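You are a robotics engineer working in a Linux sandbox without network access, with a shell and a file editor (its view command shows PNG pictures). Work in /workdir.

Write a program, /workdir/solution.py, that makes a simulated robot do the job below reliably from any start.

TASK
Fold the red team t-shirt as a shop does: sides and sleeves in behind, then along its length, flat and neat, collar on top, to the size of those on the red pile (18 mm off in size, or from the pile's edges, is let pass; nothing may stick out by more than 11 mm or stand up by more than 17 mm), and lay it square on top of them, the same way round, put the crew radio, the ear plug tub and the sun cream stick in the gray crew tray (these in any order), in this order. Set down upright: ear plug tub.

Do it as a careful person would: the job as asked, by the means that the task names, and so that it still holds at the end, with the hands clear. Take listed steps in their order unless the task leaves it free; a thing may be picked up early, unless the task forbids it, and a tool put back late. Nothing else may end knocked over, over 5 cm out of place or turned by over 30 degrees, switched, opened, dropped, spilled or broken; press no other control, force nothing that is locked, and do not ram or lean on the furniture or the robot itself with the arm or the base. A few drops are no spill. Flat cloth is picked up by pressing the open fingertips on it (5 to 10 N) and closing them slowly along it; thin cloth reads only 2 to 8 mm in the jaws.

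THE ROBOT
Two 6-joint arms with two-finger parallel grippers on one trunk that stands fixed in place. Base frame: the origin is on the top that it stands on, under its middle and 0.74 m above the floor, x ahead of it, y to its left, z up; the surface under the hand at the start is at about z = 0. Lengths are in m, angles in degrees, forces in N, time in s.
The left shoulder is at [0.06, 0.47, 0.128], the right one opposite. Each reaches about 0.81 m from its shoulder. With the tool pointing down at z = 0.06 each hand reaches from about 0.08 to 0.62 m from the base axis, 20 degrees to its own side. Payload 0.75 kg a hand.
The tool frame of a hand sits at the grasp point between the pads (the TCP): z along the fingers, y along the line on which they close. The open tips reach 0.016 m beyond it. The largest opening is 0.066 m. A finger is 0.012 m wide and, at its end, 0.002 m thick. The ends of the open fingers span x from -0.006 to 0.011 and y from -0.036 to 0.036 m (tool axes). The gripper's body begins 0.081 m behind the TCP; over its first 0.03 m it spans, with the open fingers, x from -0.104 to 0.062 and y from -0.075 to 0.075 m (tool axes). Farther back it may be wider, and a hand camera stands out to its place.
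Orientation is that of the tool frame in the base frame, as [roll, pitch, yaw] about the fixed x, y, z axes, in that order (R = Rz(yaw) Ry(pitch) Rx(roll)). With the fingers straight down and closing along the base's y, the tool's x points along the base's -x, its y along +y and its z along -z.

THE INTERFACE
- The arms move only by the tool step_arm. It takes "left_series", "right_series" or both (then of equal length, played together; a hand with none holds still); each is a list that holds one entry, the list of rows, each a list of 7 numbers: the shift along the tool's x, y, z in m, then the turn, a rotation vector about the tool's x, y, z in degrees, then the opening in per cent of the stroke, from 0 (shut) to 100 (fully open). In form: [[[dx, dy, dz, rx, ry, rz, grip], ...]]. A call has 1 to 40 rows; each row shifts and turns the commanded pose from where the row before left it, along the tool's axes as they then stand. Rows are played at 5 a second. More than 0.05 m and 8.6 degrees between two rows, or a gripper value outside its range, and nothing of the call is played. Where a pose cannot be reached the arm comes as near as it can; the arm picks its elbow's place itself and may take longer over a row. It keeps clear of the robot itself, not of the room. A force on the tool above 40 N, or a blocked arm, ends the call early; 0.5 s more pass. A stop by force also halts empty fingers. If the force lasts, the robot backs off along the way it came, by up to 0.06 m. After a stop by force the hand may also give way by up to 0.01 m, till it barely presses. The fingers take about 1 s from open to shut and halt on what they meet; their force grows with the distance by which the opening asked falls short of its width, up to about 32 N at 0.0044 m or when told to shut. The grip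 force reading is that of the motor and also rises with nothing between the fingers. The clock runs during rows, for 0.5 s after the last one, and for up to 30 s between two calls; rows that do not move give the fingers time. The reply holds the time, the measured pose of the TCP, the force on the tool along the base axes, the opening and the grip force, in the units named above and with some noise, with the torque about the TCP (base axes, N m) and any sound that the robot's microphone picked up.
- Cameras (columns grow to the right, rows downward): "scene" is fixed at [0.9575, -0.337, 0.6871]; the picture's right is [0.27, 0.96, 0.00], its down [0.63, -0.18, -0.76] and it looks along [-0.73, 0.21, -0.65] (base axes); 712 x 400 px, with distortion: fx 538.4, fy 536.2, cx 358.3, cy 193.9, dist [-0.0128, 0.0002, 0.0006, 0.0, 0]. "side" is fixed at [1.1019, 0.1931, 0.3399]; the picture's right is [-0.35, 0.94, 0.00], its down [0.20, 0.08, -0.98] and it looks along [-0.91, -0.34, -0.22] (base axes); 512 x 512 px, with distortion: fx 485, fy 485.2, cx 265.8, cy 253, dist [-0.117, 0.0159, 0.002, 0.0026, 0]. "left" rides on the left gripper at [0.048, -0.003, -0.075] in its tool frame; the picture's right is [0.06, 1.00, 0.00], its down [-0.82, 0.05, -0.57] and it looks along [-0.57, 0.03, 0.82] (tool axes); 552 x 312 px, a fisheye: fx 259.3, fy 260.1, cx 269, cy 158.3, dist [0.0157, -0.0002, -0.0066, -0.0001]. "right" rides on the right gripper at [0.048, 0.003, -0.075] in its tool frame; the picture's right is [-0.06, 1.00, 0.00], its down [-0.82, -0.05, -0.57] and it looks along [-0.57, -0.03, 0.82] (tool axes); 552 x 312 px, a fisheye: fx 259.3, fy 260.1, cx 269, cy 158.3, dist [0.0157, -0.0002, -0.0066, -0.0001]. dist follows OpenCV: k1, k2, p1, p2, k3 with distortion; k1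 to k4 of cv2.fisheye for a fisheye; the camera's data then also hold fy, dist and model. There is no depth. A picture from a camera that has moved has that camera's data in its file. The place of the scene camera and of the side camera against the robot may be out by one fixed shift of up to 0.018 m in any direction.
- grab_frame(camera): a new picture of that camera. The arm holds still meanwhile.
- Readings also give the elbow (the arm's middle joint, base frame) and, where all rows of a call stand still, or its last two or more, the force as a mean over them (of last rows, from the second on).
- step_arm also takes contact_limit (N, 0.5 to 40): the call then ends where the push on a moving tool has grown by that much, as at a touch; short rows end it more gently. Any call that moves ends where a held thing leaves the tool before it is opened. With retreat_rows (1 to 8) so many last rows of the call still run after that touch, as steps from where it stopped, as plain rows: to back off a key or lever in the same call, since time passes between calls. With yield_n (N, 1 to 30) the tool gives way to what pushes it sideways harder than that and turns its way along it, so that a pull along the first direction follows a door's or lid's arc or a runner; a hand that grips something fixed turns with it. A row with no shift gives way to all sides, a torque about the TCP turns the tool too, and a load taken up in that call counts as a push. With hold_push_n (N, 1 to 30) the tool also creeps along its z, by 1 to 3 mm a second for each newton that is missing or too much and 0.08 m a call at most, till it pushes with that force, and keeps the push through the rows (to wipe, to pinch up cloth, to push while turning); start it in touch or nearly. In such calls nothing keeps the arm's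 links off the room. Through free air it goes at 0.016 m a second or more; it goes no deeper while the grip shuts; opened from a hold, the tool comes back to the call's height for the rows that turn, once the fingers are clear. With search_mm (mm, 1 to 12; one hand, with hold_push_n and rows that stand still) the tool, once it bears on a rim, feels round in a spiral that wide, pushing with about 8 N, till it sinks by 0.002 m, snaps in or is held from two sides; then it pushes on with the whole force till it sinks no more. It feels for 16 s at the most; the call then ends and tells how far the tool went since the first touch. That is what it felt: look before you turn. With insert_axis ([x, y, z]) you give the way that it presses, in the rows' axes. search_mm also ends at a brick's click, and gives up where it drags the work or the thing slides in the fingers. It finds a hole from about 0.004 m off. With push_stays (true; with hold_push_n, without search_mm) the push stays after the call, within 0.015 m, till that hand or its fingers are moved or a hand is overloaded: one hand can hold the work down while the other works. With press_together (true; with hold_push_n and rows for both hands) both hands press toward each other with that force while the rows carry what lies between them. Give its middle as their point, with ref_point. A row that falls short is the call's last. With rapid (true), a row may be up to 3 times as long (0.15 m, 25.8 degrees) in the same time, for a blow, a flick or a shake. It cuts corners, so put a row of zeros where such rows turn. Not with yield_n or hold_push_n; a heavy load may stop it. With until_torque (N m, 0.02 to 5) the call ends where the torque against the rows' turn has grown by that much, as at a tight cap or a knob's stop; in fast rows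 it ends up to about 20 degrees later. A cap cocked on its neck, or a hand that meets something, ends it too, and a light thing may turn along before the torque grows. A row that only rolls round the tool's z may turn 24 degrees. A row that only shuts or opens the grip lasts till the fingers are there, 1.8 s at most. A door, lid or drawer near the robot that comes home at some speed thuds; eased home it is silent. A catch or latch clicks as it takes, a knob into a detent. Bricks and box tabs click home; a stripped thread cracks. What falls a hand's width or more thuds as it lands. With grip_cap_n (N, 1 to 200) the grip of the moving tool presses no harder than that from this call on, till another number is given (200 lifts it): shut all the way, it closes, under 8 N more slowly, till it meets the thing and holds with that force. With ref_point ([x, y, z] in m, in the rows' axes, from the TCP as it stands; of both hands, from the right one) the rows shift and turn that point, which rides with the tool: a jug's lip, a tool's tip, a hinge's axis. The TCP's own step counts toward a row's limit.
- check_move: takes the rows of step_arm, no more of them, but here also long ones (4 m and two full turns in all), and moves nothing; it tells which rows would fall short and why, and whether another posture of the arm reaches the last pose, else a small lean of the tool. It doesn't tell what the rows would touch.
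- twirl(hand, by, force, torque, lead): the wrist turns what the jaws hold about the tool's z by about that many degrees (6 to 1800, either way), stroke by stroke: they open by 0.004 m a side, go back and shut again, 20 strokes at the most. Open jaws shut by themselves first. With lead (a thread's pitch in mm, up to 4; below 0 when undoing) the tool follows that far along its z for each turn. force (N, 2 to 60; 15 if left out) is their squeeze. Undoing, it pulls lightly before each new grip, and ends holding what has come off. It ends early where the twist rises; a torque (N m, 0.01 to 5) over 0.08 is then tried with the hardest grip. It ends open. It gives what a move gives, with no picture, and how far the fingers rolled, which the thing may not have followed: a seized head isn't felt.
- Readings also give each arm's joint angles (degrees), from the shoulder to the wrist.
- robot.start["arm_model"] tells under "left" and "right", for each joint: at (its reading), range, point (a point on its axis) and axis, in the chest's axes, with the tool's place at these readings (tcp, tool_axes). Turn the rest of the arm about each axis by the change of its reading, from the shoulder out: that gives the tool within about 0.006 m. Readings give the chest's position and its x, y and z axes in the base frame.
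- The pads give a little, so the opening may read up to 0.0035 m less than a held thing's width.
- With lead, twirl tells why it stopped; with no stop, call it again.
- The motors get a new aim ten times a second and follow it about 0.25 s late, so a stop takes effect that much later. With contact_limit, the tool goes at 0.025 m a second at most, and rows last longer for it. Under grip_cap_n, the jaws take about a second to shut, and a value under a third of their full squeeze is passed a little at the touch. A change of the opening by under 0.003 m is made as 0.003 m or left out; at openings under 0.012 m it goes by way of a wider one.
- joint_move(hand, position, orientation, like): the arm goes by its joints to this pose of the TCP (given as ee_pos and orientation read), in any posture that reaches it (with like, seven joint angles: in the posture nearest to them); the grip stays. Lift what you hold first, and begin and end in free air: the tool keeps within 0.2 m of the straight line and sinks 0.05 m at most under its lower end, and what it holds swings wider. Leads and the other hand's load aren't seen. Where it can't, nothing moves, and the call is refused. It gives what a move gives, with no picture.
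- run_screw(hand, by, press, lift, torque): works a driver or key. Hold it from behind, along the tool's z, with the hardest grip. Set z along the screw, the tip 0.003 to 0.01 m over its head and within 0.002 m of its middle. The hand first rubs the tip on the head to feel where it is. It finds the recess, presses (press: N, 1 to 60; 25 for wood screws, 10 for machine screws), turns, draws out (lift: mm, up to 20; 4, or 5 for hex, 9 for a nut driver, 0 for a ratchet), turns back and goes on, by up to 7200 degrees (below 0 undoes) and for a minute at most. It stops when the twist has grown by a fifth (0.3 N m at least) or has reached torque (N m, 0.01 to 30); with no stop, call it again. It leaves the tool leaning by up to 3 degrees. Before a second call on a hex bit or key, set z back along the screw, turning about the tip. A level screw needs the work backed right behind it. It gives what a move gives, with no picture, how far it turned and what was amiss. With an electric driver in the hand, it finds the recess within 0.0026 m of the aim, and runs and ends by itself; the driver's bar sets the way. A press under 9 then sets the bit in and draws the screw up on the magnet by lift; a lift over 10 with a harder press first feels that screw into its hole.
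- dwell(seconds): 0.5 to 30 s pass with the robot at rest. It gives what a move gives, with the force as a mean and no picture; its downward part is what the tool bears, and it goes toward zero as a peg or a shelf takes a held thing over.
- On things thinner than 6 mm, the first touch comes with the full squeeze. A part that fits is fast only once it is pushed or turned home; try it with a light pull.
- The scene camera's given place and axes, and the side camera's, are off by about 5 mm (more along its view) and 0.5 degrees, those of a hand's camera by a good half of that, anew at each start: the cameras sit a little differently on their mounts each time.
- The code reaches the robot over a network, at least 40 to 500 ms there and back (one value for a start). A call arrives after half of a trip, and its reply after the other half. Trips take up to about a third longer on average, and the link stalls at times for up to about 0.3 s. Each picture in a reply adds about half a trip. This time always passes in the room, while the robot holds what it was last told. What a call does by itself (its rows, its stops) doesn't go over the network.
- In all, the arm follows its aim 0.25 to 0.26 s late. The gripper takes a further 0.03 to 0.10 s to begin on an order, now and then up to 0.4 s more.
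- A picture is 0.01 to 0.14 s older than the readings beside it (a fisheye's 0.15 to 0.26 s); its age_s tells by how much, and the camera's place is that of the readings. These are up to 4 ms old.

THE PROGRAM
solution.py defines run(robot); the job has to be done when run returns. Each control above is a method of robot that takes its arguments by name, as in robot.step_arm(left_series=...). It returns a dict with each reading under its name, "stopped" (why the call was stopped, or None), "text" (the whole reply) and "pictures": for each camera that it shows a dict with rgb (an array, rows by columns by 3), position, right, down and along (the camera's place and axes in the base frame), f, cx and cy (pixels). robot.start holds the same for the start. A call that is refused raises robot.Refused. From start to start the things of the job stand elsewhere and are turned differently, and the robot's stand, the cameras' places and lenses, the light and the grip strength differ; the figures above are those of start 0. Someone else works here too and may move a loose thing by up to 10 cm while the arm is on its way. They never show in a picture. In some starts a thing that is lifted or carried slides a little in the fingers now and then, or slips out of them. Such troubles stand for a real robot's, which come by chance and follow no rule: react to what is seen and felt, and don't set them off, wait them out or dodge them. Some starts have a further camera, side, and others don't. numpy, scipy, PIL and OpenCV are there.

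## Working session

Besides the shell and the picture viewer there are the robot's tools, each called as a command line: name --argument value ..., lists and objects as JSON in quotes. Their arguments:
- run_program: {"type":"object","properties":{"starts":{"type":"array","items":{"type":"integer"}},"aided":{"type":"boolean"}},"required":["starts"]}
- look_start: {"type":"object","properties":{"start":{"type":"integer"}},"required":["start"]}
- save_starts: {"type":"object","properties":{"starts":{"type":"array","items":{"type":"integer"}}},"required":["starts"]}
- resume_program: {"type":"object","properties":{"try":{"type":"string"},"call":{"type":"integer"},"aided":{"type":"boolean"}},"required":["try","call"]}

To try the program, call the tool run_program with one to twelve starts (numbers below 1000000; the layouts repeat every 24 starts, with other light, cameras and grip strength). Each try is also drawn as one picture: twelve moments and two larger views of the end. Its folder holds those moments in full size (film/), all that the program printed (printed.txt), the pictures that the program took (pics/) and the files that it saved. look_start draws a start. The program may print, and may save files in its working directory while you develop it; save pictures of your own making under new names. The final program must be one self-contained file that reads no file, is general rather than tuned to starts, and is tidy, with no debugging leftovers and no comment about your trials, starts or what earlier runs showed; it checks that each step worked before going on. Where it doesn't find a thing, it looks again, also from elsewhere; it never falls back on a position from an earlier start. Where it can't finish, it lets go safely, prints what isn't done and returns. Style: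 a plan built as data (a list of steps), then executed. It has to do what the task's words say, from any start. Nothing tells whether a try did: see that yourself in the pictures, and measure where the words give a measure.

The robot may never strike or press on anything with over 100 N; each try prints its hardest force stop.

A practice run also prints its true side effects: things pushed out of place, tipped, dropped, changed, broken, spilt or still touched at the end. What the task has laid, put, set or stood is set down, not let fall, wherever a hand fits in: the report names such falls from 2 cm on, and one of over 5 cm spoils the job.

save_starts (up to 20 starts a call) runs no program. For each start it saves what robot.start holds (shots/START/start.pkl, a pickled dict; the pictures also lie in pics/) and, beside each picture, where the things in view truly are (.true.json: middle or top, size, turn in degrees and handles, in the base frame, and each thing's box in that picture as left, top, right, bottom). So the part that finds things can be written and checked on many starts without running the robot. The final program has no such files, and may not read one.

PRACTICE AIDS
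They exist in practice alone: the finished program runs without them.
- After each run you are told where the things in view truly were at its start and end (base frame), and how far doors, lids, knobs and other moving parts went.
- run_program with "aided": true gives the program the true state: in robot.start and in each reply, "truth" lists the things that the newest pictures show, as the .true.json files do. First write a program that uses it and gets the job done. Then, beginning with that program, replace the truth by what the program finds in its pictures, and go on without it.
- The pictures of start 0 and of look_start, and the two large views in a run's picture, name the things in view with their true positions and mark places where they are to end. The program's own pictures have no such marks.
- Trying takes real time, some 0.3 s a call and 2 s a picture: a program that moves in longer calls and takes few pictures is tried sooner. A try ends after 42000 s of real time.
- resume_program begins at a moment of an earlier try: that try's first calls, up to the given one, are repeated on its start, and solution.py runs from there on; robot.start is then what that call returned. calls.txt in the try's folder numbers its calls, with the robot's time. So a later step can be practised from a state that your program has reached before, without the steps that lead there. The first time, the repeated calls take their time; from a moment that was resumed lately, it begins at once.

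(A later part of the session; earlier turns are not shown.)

```bash
cd /workdir && cat dev/so.py dev/zn.py dev/fu.py dev/ca.py
```

```text
# so.py run: outline of the finished stack from the looks during the return (median of several views): size and stick-out per side
import sys; sys.path.insert(0,'/workdir/dev')
from rp import *
from tl import top
from multiprocessing import Pool
def redmask(im):
    im=im.astype(float); red=(im[...,2]>1.25*im[...,1])&(im[...,2]>45); dark=(im.max(-1)<110)&~red
    return red,ndimage.binary_dilation(ndimage.binary_opening(dark,iterations=2),iterations=3)
def one(d):
    nm=d.split('/')[-1].replace('_start','/')
    try:
        rig,views=load(d)
        pairs=[(a,b) for a,b in zip(views,views[1:]) if a.camera=='left' and b.camera=='right' and b.n==a.n+1 and abs(tip(a)[1]-tip(b)[1])<8 and abs(tip(a)[0][2]-.2)<.012 and a.n>100]
        lv=[v for v in views if v.camera=='left' and v.n>pairs[-1][1].n][-3:]
        S=Shirt(Frame(0,0,0),.244,{1:np.array([.11,.106,.1]),-1:np.array([.11,.106,.1])}); R=[];W=[]
        for v in lv:
            q,_=match_outline([v],RED,PILE_OUTLINE,range(-45,46,5)); f=fit_shirt([v],on_pile(S,q)).values; q=f.frame.shifted(f.length/2+.008)
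            im=top(cam(v),q.x,q.y,q.yaw,0.052,box=False); r,k=redmask(im); R.append(r&~k); W.append(~k)
        m=np.sum(R,0)>0.5*np.maximum(np.sum(W,0),0.5); m=ndimage.binary_fill_holes(ndimage.binary_opening(m)); L,n=ndimage.label(m); m=L==L[160,160]
        P=(160-np.argwhere(m)).astype(float); best=None
        for a in np.radians(np.arange(-8,8.1,.25)):
            Q=P@np.array([[np.cos(a),-np.sin(a)],[np.sin(a),np.cos(a)]]); ar=np.ptp(Q,axis=0).prod()
            if best is None or ar<best[0]: best=ar,Q,a
        size=np.ptp(best[1],axis=0)+1; out=[]
        Q=P
        for ax,s in ((0,-1),(0,1),(1,1),(1,-1)):
            o=np.round(Q[:,1-ax]); e=np.array([(s*Q[o==k,ax]).max() for k in np.unique(o)]); out.append(int(e.max()-np.median(e)))
        cs,_=cv2.findContours(m.astype(np.uint8),0,1); cv2.drawContours(im,cs,-1,(0,255,255),1); cv2.putText(im,nm,(2,12),0,0.45,(255,0,0),1)
        return f'{nm} size {size[0]:.0f}x{size[1]:.0f} fill {m.sum()/size.prod():.2f} beyond median edge: near,far,left,right {out}',im
    except Exception as e: return f'{nm} {e!r}',np.zeros((320,320,3),np.uint8)
if __name__=='__main__':
    ds=[d for a in sys.argv[1:] for d in sorted(glob.glob(f'/workdir/runs/{a}*'))]
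    rows=Pool(4).map(one,ds); print('\n'.join(r[0] for r in rows)); ims=[r[1] for r in rows]
    while len(ims)%4: ims.append(np.zeros_like(ims[0]))
    cv2.imwrite('/workdir/view/a.png',np.vstack([np.hstack(ims[i:i+4]) for i in range(0,len(ims),4)]))
# zn.py run starts... : enlarged ortho of the whole stack from the two looks straight above its near corners (pile frame), 10 mm ticks
import sys; sys.path.insert(0,'/workdir/dev')
from rp import *
from tl import top
from multiprocessing import Pool
def one(d):
    rig,views=load(d)
    pairs=[(a,b) for a,b in zip(views,views[1:]) if a.camera=='left' and b.camera=='right' and b.n==a.n+1 and abs(tip(a)[1]-tip(b)[1])<8 and abs(tip(a)[0][2]-.2)<.012 and a.n>100]
    a,b=pairs[0]; yaw=(tip(a)[1]+tip(b)[1])/2; g=Frame(*((tip(a)[0]+tip(b)[0])/2)[:2],yaw).shifted(.15)
    pv=[v for v in views if v.n<a.n and v.camera=='left' and tip(v)[0][2]>.235][-1]
    p=fit_place([pv],RED,PILE_OUTLINE,g).values.shifted(-PILE_OFFSET)
    n=900; ims=[top(cam(v),p.x,p.y,p.yaw,0.06,S=.15,n=n,box=False) for v in pairs[-1]]
    im=np.hstack([ims[0][:,:n//2],ims[1][:,n//2:]])
    lab=cv2.cvtColor(im,cv2.COLOR_BGR2LAB); lab[...,0]=cv2.createCLAHE(2.5,(6,6)).apply(lab[...,0]); im=cv2.cvtColor(lab,cv2.COLOR_LAB2BGR)
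    for k in range(0,n,30):
        for j in range(0,n,30): cv2.circle(im,(k,j),1,(255,255,0),-1)
    cv2.polylines(im,[np.round(np.array([(-107.5,-122),(107.5,-122),(107.5,122),(-107.5,122)])*3+450).astype(np.int32)],True,(0,255,255),1)
    im=im[630:870].copy(); cv2.putText(im,d[-3:],(2,16),0,0.6,(255,0,0),2); return im
if __name__=='__main__':
    ds=[glob.glob(f'/workdir/runs/{sys.argv[1]}_start{s}')[0] for s in sys.argv[2:]] or sorted(glob.glob(f'/workdir/runs/{sys.argv[1]}_*'))
    ims=Pool(4).map(one,ds)
    if len(ims)%2: ims.append(np.zeros_like(ims[0]))
    cv2.imwrite('/workdir/view/zn.png',np.vstack([np.hstack(ims[i:i+2]) for i in range(0,len(ims),2)]))
# fu.py run... : unaided runs; shirt on the pile after lay / after smoothing (pile frame as fitted before the lay), and last look
import sys; sys.path.insert(0,'/workdir/dev')
from rp import *
from tl import top
from multiprocessing import Pool
def edges(vs,p):
    E=[]; half=[]; 
    for v,side in zip(vs,(1,-1)):
        c=cam(v); im=top(c,p.x,p.y,p.yaw,0.058,box=False).astype(float); red=(im[...,2]>1.25*im[...,1])&(im[...,2]>45); red=ndimage.binary_opening(red,iterations=1)
        red=red[:,:160] if side>0 else red[:,:159:-1]
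        e=np.where(red.any(1),160-red.argmax(1),0); E.append([int(e[200:285].max()),int(e[120:200].max()),int(e[38:120].max())])
        im=top(c,p.x,p.y,p.yaw,0.058); half.append(im[:,:160] if side>0 else im[:,160:])
    return E,np.hstack(half)
def one(d):
    nm=d.split('/')[-1].replace('_start','/')
    try:
        rig,views=load(d); sc=[i for i,v in enumerate(views) if v.camera=='scene']
        pairs=[(a,b) for a,b in zip(views,views[1:]) if a.camera=='left' and b.camera=='right' and b.n==a.n+1 and abs(tip(a)[1]-tip(b)[1])<8 and abs(tip(a)[0][2]-.2)<.012 and a.n>100]
        a,b=pairs[0]; yaw=(tip(a)[1]+tip(b)[1])/2; g=Frame(*((tip(a)[0]+tip(b)[0])/2)[:2],yaw).shifted(.15)
        pv=[v for v in views if v.n<a.n and v.camera=='left' and tip(v)[0][2]>.235][-1]
        p=fit_place([pv],RED,PILE_OUTLINE,g).values.shifted(-PILE_OFFSET)
        E0,im0=edges(pairs[0],p); E,im1=edges(pairs[-1],p)
        f=fit_shirt(list(pairs[-1]),on_pile(Shirt(p,.244,{1:FOLDED_EDGE,-1:FOLDED_EDGE}),p.shifted(PILE_OFFSET))); c=p.to_own(f.values.outline())
        s=f"{nm} lay w{max(E0[0])+max(E0[1])} | L{E[0]} R{E[1]} w{max(E[0])+max(E[1])} fit u{mm([c[:,0].min(),c[:,0].max()])} v{mm([c[:,1].min(),c[:,1].max()])} seen {f.seen:.2f}"
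        lv=[v for v in views if v.camera=='left'][-1]; t,y=tip(lv)
        q,_=match_outline([lv],RED,PILE_OUTLINE,range(-45,46,5)); f=fit_shirt([lv],on_pile(f.values,q)).values; q=f.frame.shifted(f.length/2)
        im2=top(cam(lv),q.x,q.y,q.yaw,0.058); cv2.putText(im1,nm,(2,12),0,0.45,(255,0,0),1)
        return s.replace(', ',','),np.vstack([im1,im2])
    except Exception as e: return f'{nm} {e!r}',np.zeros((640,320,3),np.uint8)
if __name__=='__main__':
    ds=[d for a in sys.argv[1:] for d in sorted(glob.glob(f'/workdir/runs/{a}*'))]
    rows=Pool(4).map(one,ds); print('\n'.join(r[0] for r in rows)); ims=[r[1] for r in rows]
    while len(ims)%6: ims.append(np.zeros_like(ims[0]))
    cv2.imwrite('/workdir/view/a.png',np.vstack([np.hstack(ims[i:i+6]) for i in range(0,len(ims),6)]))
import sys; sys.path.insert(0,'/workdir/dev')
from rp import *
from multiprocessing import Pool
import time
def one(d):
  try:
    rig,views=load(d)
    pairs=[(a,b) for a,b in zip(views,views[1:]) if a.camera=='left' and b.camera=='right' and b.n==a.n+1 and abs(tip(a)[1]-tip(b)[1])<8 and abs(tip(a)[0][2]-.2)<.012 and a.n>100]
    a,b=pairs[0]; yaw=(tip(a)[1]+tip(b)[1])/2; g=Frame(*((tip(a)[0]+tip(b)[0])/2)[:2],yaw).shifted(.15)
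    pv=[v for v in views if v.n<a.n and v.camera=='left' and tip(v)[0][2]>.235][-1]
    p=fit_place([pv],RED,PILE_OUTLINE,g).values; t=time.process_time()
    r=[mm([cloth_aside(v,p,s) for v,s in zip(pr,(1,-1))]) for pr in pairs]
    return f'{d[-3:]} {r}'.replace(', ',',')+(f' {time.process_time()-t:.2f}s' if d.endswith('48') else '')
  except Exception as e: return f'{d[-3:]} {e!r}'
if __name__=='__main__':
    ds=[d for a in sys.argv[1:] for d in sorted(glob.glob(f'/workdir/runs/{a}_*'))]
    R=Pool(4).map(one,ds)
    for i in range(0,len(R),4): print(' | '.join(R[i:i+4]))
```

run_program --starts '[684,685,686,687,688,689,690,691,692,693,694,695]'

```text
start 684: the program ran to its end; ended at 519 s after 277 calls; force stops 0; side effects: none; picture: runs/158_start684/film.png
truly, at the start (base frame, m): red team t-shirt middle [0.321, 0.05, 0.002], its own corners (two of the hem, then the upper outer ends) [[0.581, -0.132, 0.002], [0.581, 0.232, 0.003], [0.194, 0.324, 0.003], [0.194, -0.224, 0.003]], the middle of its top edge [0.097, 0.05, 0.002], 100% lying open; crew radio middle [0.506, -0.24, 0.015], turned 97.0 degrees; gray crew tray top [0.335, -0.35, 0.004], turned 90.0 degrees; ear plug tub middle [0.471, -0.339, 0.023], turned 81.0 degrees; sun cream stick middle [0.522, -0.433, 0.035], turned 108.0 degrees; folded team t-shirt middle [0.402, 0.454, 0.031], turned 88.0 degrees; folded team t-shirt middle [0.404, 0.453, 0.01], turned 85.0 degrees; gray crew tray middle [0.335, -0.35, 0.015], turned 90.0 degrees
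truly, at the end (base frame, m): red team t-shirt middle [0.406, 0.457, 0.053], its own corners (two of the hem, then the upper outer ends) [[0.288, 0.423, 0.05], [0.286, 0.465, 0.052], [0.361, 0.393, 0.055], [0.374, 0.507, 0.05]], the middle of its top edge [0.289, 0.448, 0.05], 26% lying open; crew radio middle [0.321, -0.32, 0.019], turned 90.0 degrees; gray crew tray top [0.335, -0.35, 0.004], turned 90.0 degrees; ear plug tub middle [0.377, -0.395, 0.027], turned 127.0 degrees; sun cream stick middle [0.29, -0.399, 0.039], turned 119.0 degrees; folded team t-shirt middle [0.4, 0.463, 0.031], turned 92.0 degrees; gray crew tray middle [0.335, -0.35, 0.015], turned 90.0 degrees; folded team t-shirt middle [0.397, 0.461, 0.01], turned 90.0 degrees
ear plug tub: it has been moved; trying again

start 685: the program ran to its end; ended at 438 s after 256 calls; force stops 0; side effects: none; picture: runs/158_start685/film.png
truly, at the start (base frame, m): red team t-shirt middle [0.371, 0.05, 0.002], its own corners (two of the hem, then the upper outer ends) [[0.631, -0.132, 0.002], [0.631, 0.232, 0.003], [0.244, 0.324, 0.003], [0.244, -0.224, 0.003]], the middle of its top edge [0.147, 0.05, 0.002], 100% lying open; crew radio middle [0.547, -0.202, 0.015], turned 97.0 degrees; gray crew tray top [0.385, -0.35, 0.004], turned 90.0 degrees; ear plug tub middle [0.565, -0.281, 0.023], turned 67.0 degrees; sun cream stick middle [0.557, -0.417, 0.035], turned 105.0 degrees; folded team t-shirt middle [0.477, 0.426, 0.031], turned 87.0 degrees; folded team t-shirt middle [0.479, 0.426, 0.01], turned 84.0 degrees; gray crew tray middle [0.385, -0.35, 0.015], turned 90.0 degrees
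truly, at the end (base frame, m): red team t-shirt middle [0.48, 0.432, 0.052], its own corners (two of the hem, then the upper outer ends) [[0.361, 0.41, 0.05], [0.355, 0.47, 0.049], [0.433, 0.373, 0.057], [0.445, 0.495, 0.051]], the middle of its top edge [0.365, 0.438, 0.049], 26% lying open; crew radio middle [0.369, -0.32, 0.019], turned 90.0 degrees; gray crew tray top [0.385, -0.35, 0.004], turned 90.0 degrees; ear plug tub middle [0.426, -0.393, 0.027], turned 58.0 degrees; sun cream stick middle [0.339, -0.398, 0.039], turned 115.0 degrees; gray crew tray middle [0.385, -0.35, 0.015], turned 90.0 degrees; folded team t-shirt middle [0.479, 0.428, 0.031], turned 89.0 degrees; folded team t-shirt middle [0.484, 0.43, 0.01], turned 87.0 degrees

start 686: the program ran to its end; ended at 487 s after 261 calls; force stops 0; side effects: none; picture: runs/158_start686/film.png
truly, at the start (base frame, m): red team t-shirt middle [0.321, 0.0, 0.002], its own corners (two of the hem, then the upper outer ends) [[0.581, -0.182, 0.002], [0.581, 0.182, 0.003], [0.194, 0.274, 0.003], [0.194, -0.274, 0.003]], the middle of its top edge [0.097, 0.0, 0.002], 100% lying open; crew radio middle [0.389, -0.239, 0.015], turned 91.0 degrees; gray crew tray top [0.335, -0.4, 0.004], turned 90.0 degrees; ear plug tub middle [0.55, -0.398, 0.023], turned 118.0 degrees; sun cream stick middle [0.525, -0.329, 0.035], turned 122.0 degrees; folded team t-shirt middle [0.361, 0.419, 0.031], turned 107.0 degrees; folded team t-shirt middle [0.363, 0.41, 0.01], turned 105.0 degrees; gray crew tray middle [0.335, -0.4, 0.015], turned 90.0 degrees
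truly, at the end (base frame, m): red team t-shirt middle [0.366, 0.427, 0.052], its own corners (two of the hem, then the upper outer ends) [[0.262, 0.35, 0.052], [0.243, 0.417, 0.053], [0.343, 0.359, 0.055], [0.312, 0.474, 0.051]], the middle of its top edge [0.255, 0.392, 0.049], 27% lying open; crew radio middle [0.321, -0.369, 0.019], turned 90.0 degrees; gray crew tray top [0.335, -0.4, 0.004], turned 90.0 degrees; ear plug tub middle [0.378, -0.446, 0.027], turned 158.0 degrees; sun cream stick middle [0.288, -0.449, 0.039], turned 163.0 degrees; folded team t-shirt middle [0.357, 0.426, 0.031], turned 109.0 degrees; folded team t-shirt middle [0.355, 0.421, 0.01], turned 108.0 degrees; gray crew tray middle [0.335, -0.4, 0.015], turned 90.0 degrees

start 687: the program ran to its end; ended at 460 s after 256 calls; force stops 0; side effects: none; picture: runs/158_start687/film.png
truly, at the start (base frame, m): red team t-shirt middle [0.371, 0.05, 0.002], its own corners (two of the hem, then the upper outer ends) [[0.631, -0.132, 0.002], [0.631, 0.232, 0.003], [0.244, 0.324, 0.003], [0.244, -0.224, 0.003]], the middle of its top edge [0.147, 0.05, 0.002], 100% lying open; crew radio middle [0.566, -0.198, 0.015], turned 71.0 degrees; gray crew tray top [0.385, -0.35, 0.004], turned 90.0 degrees; ear plug tub middle [0.586, -0.372, 0.023], turned 115.0 degrees; sun cream stick middle [0.516, -0.395, 0.035], turned 90.0 degrees; folded team t-shirt middle [0.414, 0.472, 0.031], turned 95.0 degrees; folded team t-shirt middle [0.414, 0.466, 0.01], turned 92.0 degrees; gray crew tray middle [0.385, -0.35, 0.015], turned 90.0 degrees
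truly, at the end (base frame, m): red team t-shirt middle [0.425, 0.477, 0.052], its own corners (two of the hem, then the upper outer ends) [[0.303, 0.425, 0.052], [0.301, 0.483, 0.057], [0.389, 0.412, 0.055], [0.389, 0.523, 0.051]], the middle of its top edge [0.314, 0.461, 0.05], 27% lying open; crew radio middle [0.365, -0.32, 0.019], turned 90.0 degrees; gray crew tray top [0.385, -0.35, 0.004], turned 90.0 degrees; ear plug tub middle [0.427, -0.398, 0.027], turned 104.0 degrees; sun cream stick middle [0.337, -0.401, 0.039], turned 100.0 degrees; folded team t-shirt middle [0.414, 0.475, 0.031], turned 98.0 degrees; gray crew tray middle [0.385, -0.35, 0.015], turned 90.0 degrees; folded team t-shirt middle [0.41, 0.47, 0.01], turned 96.0 degrees

start 688: the program ran to its end; ended at 495 s after 270 calls; force stops 0; side effects: none; picture: runs/158_start688/film.png
truly, at the start (base frame, m): red team t-shirt middle [0.321, 0.05, 0.002], its own corners (two of the hem, then the upper outer ends) [[0.581, -0.132, 0.002], [0.581, 0.232, 0.003], [0.194, 0.324, 0.003], [0.194, -0.224, 0.003]], the middle of its top edge [0.097, 0.05, 0.002], 100% lying open; crew radio middle [0.372, -0.196, 0.015], turned 69.0 degrees; gray crew tray top [0.335, -0.35, 0.004], turned 90.0 degrees; ear plug tub middle [0.492, -0.316, 0.023], turned 80.0 degrees; sun cream stick middle [0.476, -0.453, 0.035], turned 111.0 degrees; folded team t-shirt middle [0.38, 0.485, 0.031], turned 73.0 degrees; folded team t-shirt middle [0.381, 0.481, 0.01], turned 70.0 degrees; gray crew tray middle [0.335, -0.35, 0.015], turned 90.0 degrees
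truly, at the end (base frame, m): red team t-shirt middle [0.393, 0.489, 0.052], its own corners (two of the hem, then the upper outer ends) [[0.258, 0.484, 0.05], [0.282, 0.554, 0.051], [0.337, 0.438, 0.058], [0.363, 0.553, 0.051]], the middle of its top edge [0.281, 0.509, 0.049], 28% lying open; crew radio middle [0.32, -0.319, 0.019], turned 89.0 degrees; gray crew tray top [0.335, -0.35, 0.004], turned 90.0 degrees; ear plug tub middle [0.375, -0.396, 0.027], turned 70.0 degrees; sun cream stick middle [0.289, -0.399, 0.039], turned 121.0 degrees; folded team t-shirt middle [0.384, 0.483, 0.031], turned 79.0 degrees; gray crew tray middle [0.335, -0.35, 0.015], turned 90.0 degrees; folded team t-shirt middle [0.383, 0.492, 0.01], turned 78.0 degrees

start 689: the program ran to its end; ended at 493 s after 273 calls; force stops 0; side effects: none; picture: runs/158_start689/film.png
truly, at the start (base frame, m): red team t-shirt middle [0.321, 0.05, 0.002], its own corners (two of the hem, then the upper outer ends) [[0.581, -0.132, 0.002], [0.581, 0.232, 0.003], [0.194, 0.324, 0.003], [0.194, -0.224, 0.003]], the middle of its top edge [0.097, 0.05, 0.002], 100% lying open; crew radio middle [0.422, -0.208, 0.015], turned 80.0 degrees; gray crew tray top [0.335, -0.35, 0.004], turned 90.0 degrees; ear plug tub middle [0.53, -0.242, 0.023], turned 66.0 degrees; sun cream stick middle [0.476, -0.404, 0.035], turned 100.0 degrees; gray crew tray middle [0.335, -0.35, 0.015], turned 90.0 degrees
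truly, at the end (base frame, m): red team t-shirt middle [0.362, 0.507, 0.051], its own corners (two of the hem, then the upper outer ends) [[0.269, 0.409, 0.051], [0.239, 0.482, 0.053], [0.335, 0.441, 0.055], [0.309, 0.532, 0.051]], the middle of its top edge [0.253, 0.472, 0.05], 28% lying open; crew radio middle [0.321, -0.317, 0.019], turned 90.0 degrees; gray crew tray top [0.335, -0.35, 0.004], turned 90.0 degrees; ear plug tub middle [0.377, -0.395, 0.027], turned 106.0 degrees; sun cream stick middle [0.288, -0.398, 0.039], turned 110.0 degrees; folded team t-shirt middle [0.345, 0.502, 0.031], turned 113.0 degrees; gray crew tray middle [0.335, -0.35, 0.015], turned 90.0 degrees; folded team t-shirt middle [0.345, 0.501, 0.01], turned 111.0 degrees

start 690: the program ran to its end; ended at 496 s after 254 calls; force stops 0; side effects: none; picture: runs/158_start690/film.png
truly, at the start (base frame, m): red team t-shirt middle [0.321, 0.0, 0.002], its own corners (two of the hem, then the upper outer ends) [[0.581, -0.182, 0.002], [0.581, 0.182, 0.003], [0.194, 0.274, 0.003], [0.194, -0.274, 0.003]], the middle of its top edge [0.097, 0.0, 0.002], 100% lying open; crew radio middle [0.463, -0.238, 0.015], turned 105.0 degrees; gray crew tray top [0.335, -0.4, 0.004], turned 90.0 degrees; ear plug tub middle [0.528, -0.411, 0.023], turned 65.0 degrees; sun cream stick middle [0.464, -0.324, 0.035], turned 81.0 degrees; folded team t-shirt middle [0.405, 0.422, 0.031], turned 77.0 degrees; folded team t-shirt middle [0.407, 0.423, 0.01], turned 74.0 degrees; gray crew tray middle [0.335, -0.4, 0.015], turned 90.0 degrees
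truly, at the end (base frame, m): red team t-shirt middle [0.414, 0.421, 0.052], its own corners (two of the hem, then the upper outer ends) [[0.282, 0.402, 0.043], [0.296, 0.462, 0.051], [0.36, 0.356, 0.055], [0.395, 0.49, 0.051]], the middle of its top edge [0.302, 0.442, 0.049], 26% lying open; crew radio middle [0.318, -0.37, 0.019], turned 91.0 degrees; gray crew tray top [0.335, -0.4, 0.004], turned 90.0 degrees; ear plug tub middle [0.378, -0.448, 0.027], turned 106.0 degrees; sun cream stick middle [0.29, -0.451, 0.039], turned 51.0 degrees; folded team t-shirt middle [0.414, 0.417, 0.031], turned 83.0 degrees; folded team t-shirt middle [0.408, 0.423, 0.01], turned 83.0 degrees; gray crew tray middle [0.335, -0.4, 0.015], turned 90.0 degrees

start 691: the program ran to its end; ended at 574 s after 275 calls; force stops 0; side effects: none; picture: runs/158_start691/film.png
truly, at the start (base frame, m): red team t-shirt middle [0.371, 0.05, 0.002], its own corners (two of the hem, then the upper outer ends) [[0.631, -0.132, 0.002], [0.631, 0.232, 0.003], [0.244, 0.324, 0.003], [0.244, -0.224, 0.003]], the middle of its top edge [0.147, 0.05, 0.002], 100% lying open; crew radio middle [0.562, -0.198, 0.015], turned 100.0 degrees; gray crew tray top [0.385, -0.35, 0.004], turned 90.0 degrees; ear plug tub middle [0.589, -0.319, 0.023], turned 123.0 degrees; sun cream stick middle [0.559, -0.413, 0.035], turned 108.0 degrees; gray crew tray middle [0.385, -0.35, 0.015], turned 90.0 degrees
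truly, at the end (base frame, m): red team t-shirt middle [0.388, 0.476, 0.052], its own corners (two of the hem, then the upper outer ends) [[0.277, 0.407, 0.052], [0.265, 0.474, 0.053], [0.357, 0.401, 0.055], [0.349, 0.524, 0.052]], the middle of its top edge [0.272, 0.457, 0.05], 27% lying open; crew radio middle [0.369, -0.32, 0.019], turned 90.0 degrees; gray crew tray top [0.385, -0.35, 0.004], turned 90.0 degrees; ear plug tub middle [0.425, -0.395, 0.027], turned 113.0 degrees; sun cream stick middle [0.338, -0.398, 0.039], turned 121.0 degrees; folded team t-shirt middle [0.376, 0.474, 0.031], turned 102.0 degrees; folded team t-shirt middle [0.376, 0.468, 0.01], turned 101.0 degrees; gray crew tray middle [0.385, -0.35, 0.015], turned 90.0 degrees

start 692: the program ran to its end; ended at 517 s after 262 calls; force stops 0; side effects: none; picture: runs/158_start692/film.png
truly, at the start (base frame, m): red team t-shirt middle [0.321, 0.1, 0.002], its own corners (two of the hem, then the upper outer ends) [[0.581, -0.082, 0.002], [0.581, 0.282, 0.003], [0.194, 0.374, 0.003], [0.194, -0.174, 0.003]], the middle of its top edge [0.097, 0.1, 0.002], 100% lying open; crew radio middle [0.508, -0.21, 0.015], turned 91.0 degrees; gray crew tray top [0.335, -0.3, 0.004], turned 90.0 degrees; ear plug tub middle [0.491, -0.293, 0.023], turned 87.0 degrees; sun cream stick middle [0.391, -0.425, 0.035], turned 86.0 degrees; gray crew tray middle [0.335, -0.3, 0.015], turned 90.0 degrees
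truly, at the end (base frame, m): red team t-shirt middle [0.334, 0.535, 0.053], its own corners (two of the hem, then the upper outer ends) [[0.24, 0.456, 0.051], [0.223, 0.494, 0.052], [0.319, 0.453, 0.055], [0.269, 0.575, 0.051]], the middle of its top edge [0.228, 0.482, 0.052], 26% lying open; crew radio middle [0.318, -0.271, 0.019], turned 91.0 degrees; gray crew tray top [0.335, -0.3, 0.004], turned 90.0 degrees; ear plug tub middle [0.378, -0.346, 0.027], turned 98.0 degrees; sun cream stick middle [0.289, -0.35, 0.039], turned 26.0 degrees; folded team t-shirt middle [0.326, 0.53, 0.031], turned 118.0 degrees; gray crew tray middle [0.335, -0.3, 0.015], turned 90.0 degrees; folded team t-shirt middle [0.326, 0.531, 0.01], turned 117.0 degrees

start 693: the program ran to its end; ended at 637 s after 327 calls; force stops 1, the hardest at 49 N; side effects: te pile was pushed out of place; picture: runs/158_start693/film.png
truly, at the start (base frame, m): red team t-shirt middle [0.321, 0.05, 0.002], its own corners (two of the hem, then the upper outer ends) [[0.581, -0.132, 0.002], [0.581, 0.232, 0.003], [0.194, 0.324, 0.003], [0.194, -0.224, 0.003]], the middle of its top edge [0.097, 0.05, 0.002], 100% lying open; crew radio middle [0.514, -0.242, 0.015], turned 125.0 degrees; gray crew tray top [0.335, -0.35, 0.004], turned 90.0 degrees; ear plug tub middle [0.507, -0.368, 0.023], turned 59.0 degrees; sun cream stick middle [0.541, -0.437, 0.035], turned 115.0 degrees; folded team t-shirt middle [0.412, 0.478, 0.031], turned 103.0 degrees; folded team t-shirt middle [0.413, 0.468, 0.01], turned 100.0 degrees; gray crew tray middle [0.335, -0.35, 0.015], turned 90.0 degrees
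truly, at the end (base frame, m): red team t-shirt middle [0.528, 0.487, 0.052], its own corners (two of the hem, then the upper outer ends) [[0.409, 0.423, 0.052], [0.396, 0.486, 0.053], [0.504, 0.418, 0.055], [0.488, 0.534, 0.051]], the middle of its top edge [0.432, 0.439, 0.05], 29% lying open; crew radio middle [0.321, -0.319, 0.019], turned 90.0 degrees; gray crew tray top [0.335, -0.35, 0.004], turned 90.0 degrees; ear plug tub middle [0.376, -0.395, 0.027], turned 49.0 degrees; sun cream stick middle [0.29, -0.4, 0.039], turned 145.0 degrees; gray crew tray middle [0.335, -0.35, 0.015], turned 90.0 degrees; folded team t-shirt middle [0.51, 0.483, 0.031], turned 109.0 degrees; folded team t-shirt middle [0.505, 0.48, 0.01], turned 107.0 degrees
Not done: smooth the shirt flat (the shirt does not lie square on the pile)
Not done: bring the shirt's edges in line with the pile's
Not done: push the pile back to its place (the pile is not back in its place)

start 694: the program ran to its end; ended at 461 s after 261 calls; force stops 0; side effects: none; picture: runs/158_start694/film.png
truly, at the start (base frame, m): red team t-shirt middle [0.371, 0.05, 0.002], its own corners (two of the hem, then the upper outer ends) [[0.631, -0.132, 0.002], [0.631, 0.232, 0.003], [0.244, 0.324, 0.003], [0.244, -0.224, 0.003]], the middle of its top edge [0.147, 0.05, 0.002], 100% lying open; crew radio middle [0.521, -0.218, 0.015], turned 91.0 degrees; gray crew tray top [0.385, -0.35, 0.004], turned 90.0 degrees; ear plug tub middle [0.531, -0.315, 0.023], turned 84.0 degrees; sun cream stick middle [0.542, -0.429, 0.035], turned 81.0 degrees; folded team t-shirt middle [0.382, 0.471, 0.031], turned 103.0 degrees; folded team t-shirt middle [0.383, 0.462, 0.01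], turned 100.0 degrees; gray crew tray middle [0.385, -0.35, 0.015], turned 90.0 degrees
truly, at the end (base frame, m): red team t-shirt middle [0.386, 0.478, 0.053], its own corners (two of the hem, then the upper outer ends) [[0.268, 0.43, 0.053], [0.26, 0.476, 0.053], [0.364, 0.399, 0.056], [0.343, 0.536, 0.051]], the middle of its top edge [0.269, 0.467, 0.053], 25% lying open; crew radio middle [0.366, -0.321, 0.019], turned 91.0 degrees; gray crew tray top [0.385, -0.35, 0.004], turned 90.0 degrees; ear plug tub middle [0.423, -0.395, 0.027], turned 105.0 degrees; sun cream stick middle [0.335, -0.4, 0.039], turned 91.0 degrees; folded team t-shirt middle [0.383, 0.473, 0.031], turned 104.0 degrees; folded team t-shirt middle [0.379, 0.468, 0.01], turned 103.0 degrees; gray crew tray middle [0.385, -0.35, 0.015], turned 90.0 degrees

start 695: the program ran to its end; ended at 472 s after 254 calls; force stops 0; side effects: none; picture: runs/158_start695/film.png
truly, at the start (base frame, m): red team t-shirt middle [0.371, 0.1, 0.002], its own corners (two of the hem, then the upper outer ends) [[0.631, -0.082, 0.002], [0.631, 0.282, 0.003], [0.244, 0.374, 0.003], [0.244, -0.174, 0.003]], the middle of its top edge [0.147, 0.1, 0.002], 100% lying open; crew radio middle [0.563, -0.211, 0.015], turned 76.0 degrees; gray crew tray top [0.385, -0.3, 0.004], turned 90.0 degrees; ear plug tub middle [0.532, -0.333, 0.023], turned 113.0 degrees; sun cream stick middle [0.547, -0.407, 0.035], turned 64.0 degrees; gray crew tray middle [0.385, -0.3, 0.015], turned 90.0 degrees
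truly, at the end (base frame, m): red team t-shirt middle [0.439, 0.53, 0.052], its own corners (two of the hem, then the upper outer ends) [[0.324, 0.465, 0.044], [0.313, 0.515, 0.051], [0.409, 0.461, 0.055], [0.388, 0.577, 0.051]], the middle of its top edge [0.33, 0.505, 0.052], 27% lying open; crew radio middle [0.367, -0.267, 0.019], turned 90.0 degrees; gray crew tray top [0.385, -0.3, 0.004], turned 90.0 degrees; ear plug tub middle [0.425, -0.344, 0.027], turned 103.0 degrees; sun cream stick middle [0.337, -0.347, 0.039], turned 31.0 degrees; gray crew tray middle [0.385, -0.3, 0.015], turned 90.0 degrees; folded team t-shirt middle [0.44, 0.53, 0.031], turned 104.0 degrees; folded team t-shirt middle [0.431, 0.522, 0.01], turned 104.0 degrees
```

```bash
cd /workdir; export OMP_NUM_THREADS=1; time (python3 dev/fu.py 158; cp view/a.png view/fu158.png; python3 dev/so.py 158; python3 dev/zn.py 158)
```

```text
158/684 lay w218 | L[105,105,99] R[110,104,102] w215 fit u[-133,123] v[-104,104] seen 0.89
158/685 lay w212 | L[106,106,98] R[106,103,96] w212 fit u[-135,107] v[-101,106] seen 0.95
158/686 lay w215 | L[105,105,98] R[106,103,102] w211 fit u[-134,116] v[-106,103] seen 0.93
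158/687 lay w214 | L[105,105,98] R[105,104,101] w210 fit u[-135,117] v[-105,104] seen 0.94
158/688 lay w222 | L[114,112,103] R[109,105,99] w223 fit u[-135,118] v[-103,115] seen 0.85
158/689 lay w222 | L[106,106,102] R[111,109,107] w217 fit u[-133,122] v[-110,105] seen 0.90
158/690 lay w210 | L[106,106,99] R[104,101,96] w210 fit u[-135,111] v[-102,105] seen 0.93
158/691 lay w212 | L[106,106,98] R[105,103,103] w211 fit u[-134,119] v[-104,104] seen 0.95
158/692 lay w211 | L[105,105,99] R[106,102,97] w211 fit u[-133,121] v[-101,104] seen 0.92
158/693 lay w221 | L[112,109,99] R[111,109,99] w223 fit u[-134,118] v[-106,114] seen 0.90
158/694 lay w210 | L[105,105,98] R[105,101,94] w210 fit u[-136,114] v[-100,104] seen 0.89
158/695 lay w213 | L[105,104,98] R[106,102,97] w211 fit u[-136,114] v[-105,103] seen 0.94
158/684 size 252x209 fill 0.91 beyond median edge: near,far,left,right [13, 5, 4, 5]
158/685 size 254x205 fill 0.90 beyond median edge: near,far,left,right [12, 2, 7, 4]
158/686 size 250x207 fill 0.92 beyond median edge: near,far,left,right [8, 4, 3, 4]
158/687 size 248x208 fill 0.93 beyond median edge: near,far,left,right [7, 2, 2, 6]
158/688 size 251x213 fill 0.91 beyond median edge: near,far,left,right [9, 6, 4, 5]
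158/689 size 250x216 fill 0.93 beyond median edge: near,far,left,right [5, 1, 3, 6]
158/690 size 250x204 fill 0.93 beyond median edge: near,far,left,right [5, 2, 4, 3]
158/691 size 254x205 fill 0.92 beyond median edge: near,far,left,right [10, 3, 4, 2]
158/692 size 253x208 fill 0.89 beyond median edge: near,far,left,right [12, 5, 6, 6]
158/693 size 264x234 fill 0.87 beyond median edge: near,far,left,right [6, 7, 11, 12]
158/694 size 250x204 fill 0.90 beyond median edge: near,far,left,right [6, 1, 6, 8]
158/695 size 248x210 fill 0.92 beyond median edge: near,far,left,right [3, 1, 4, 6]
real	0m53.300s
user	1m38.557s
sys	0m4.415s
```

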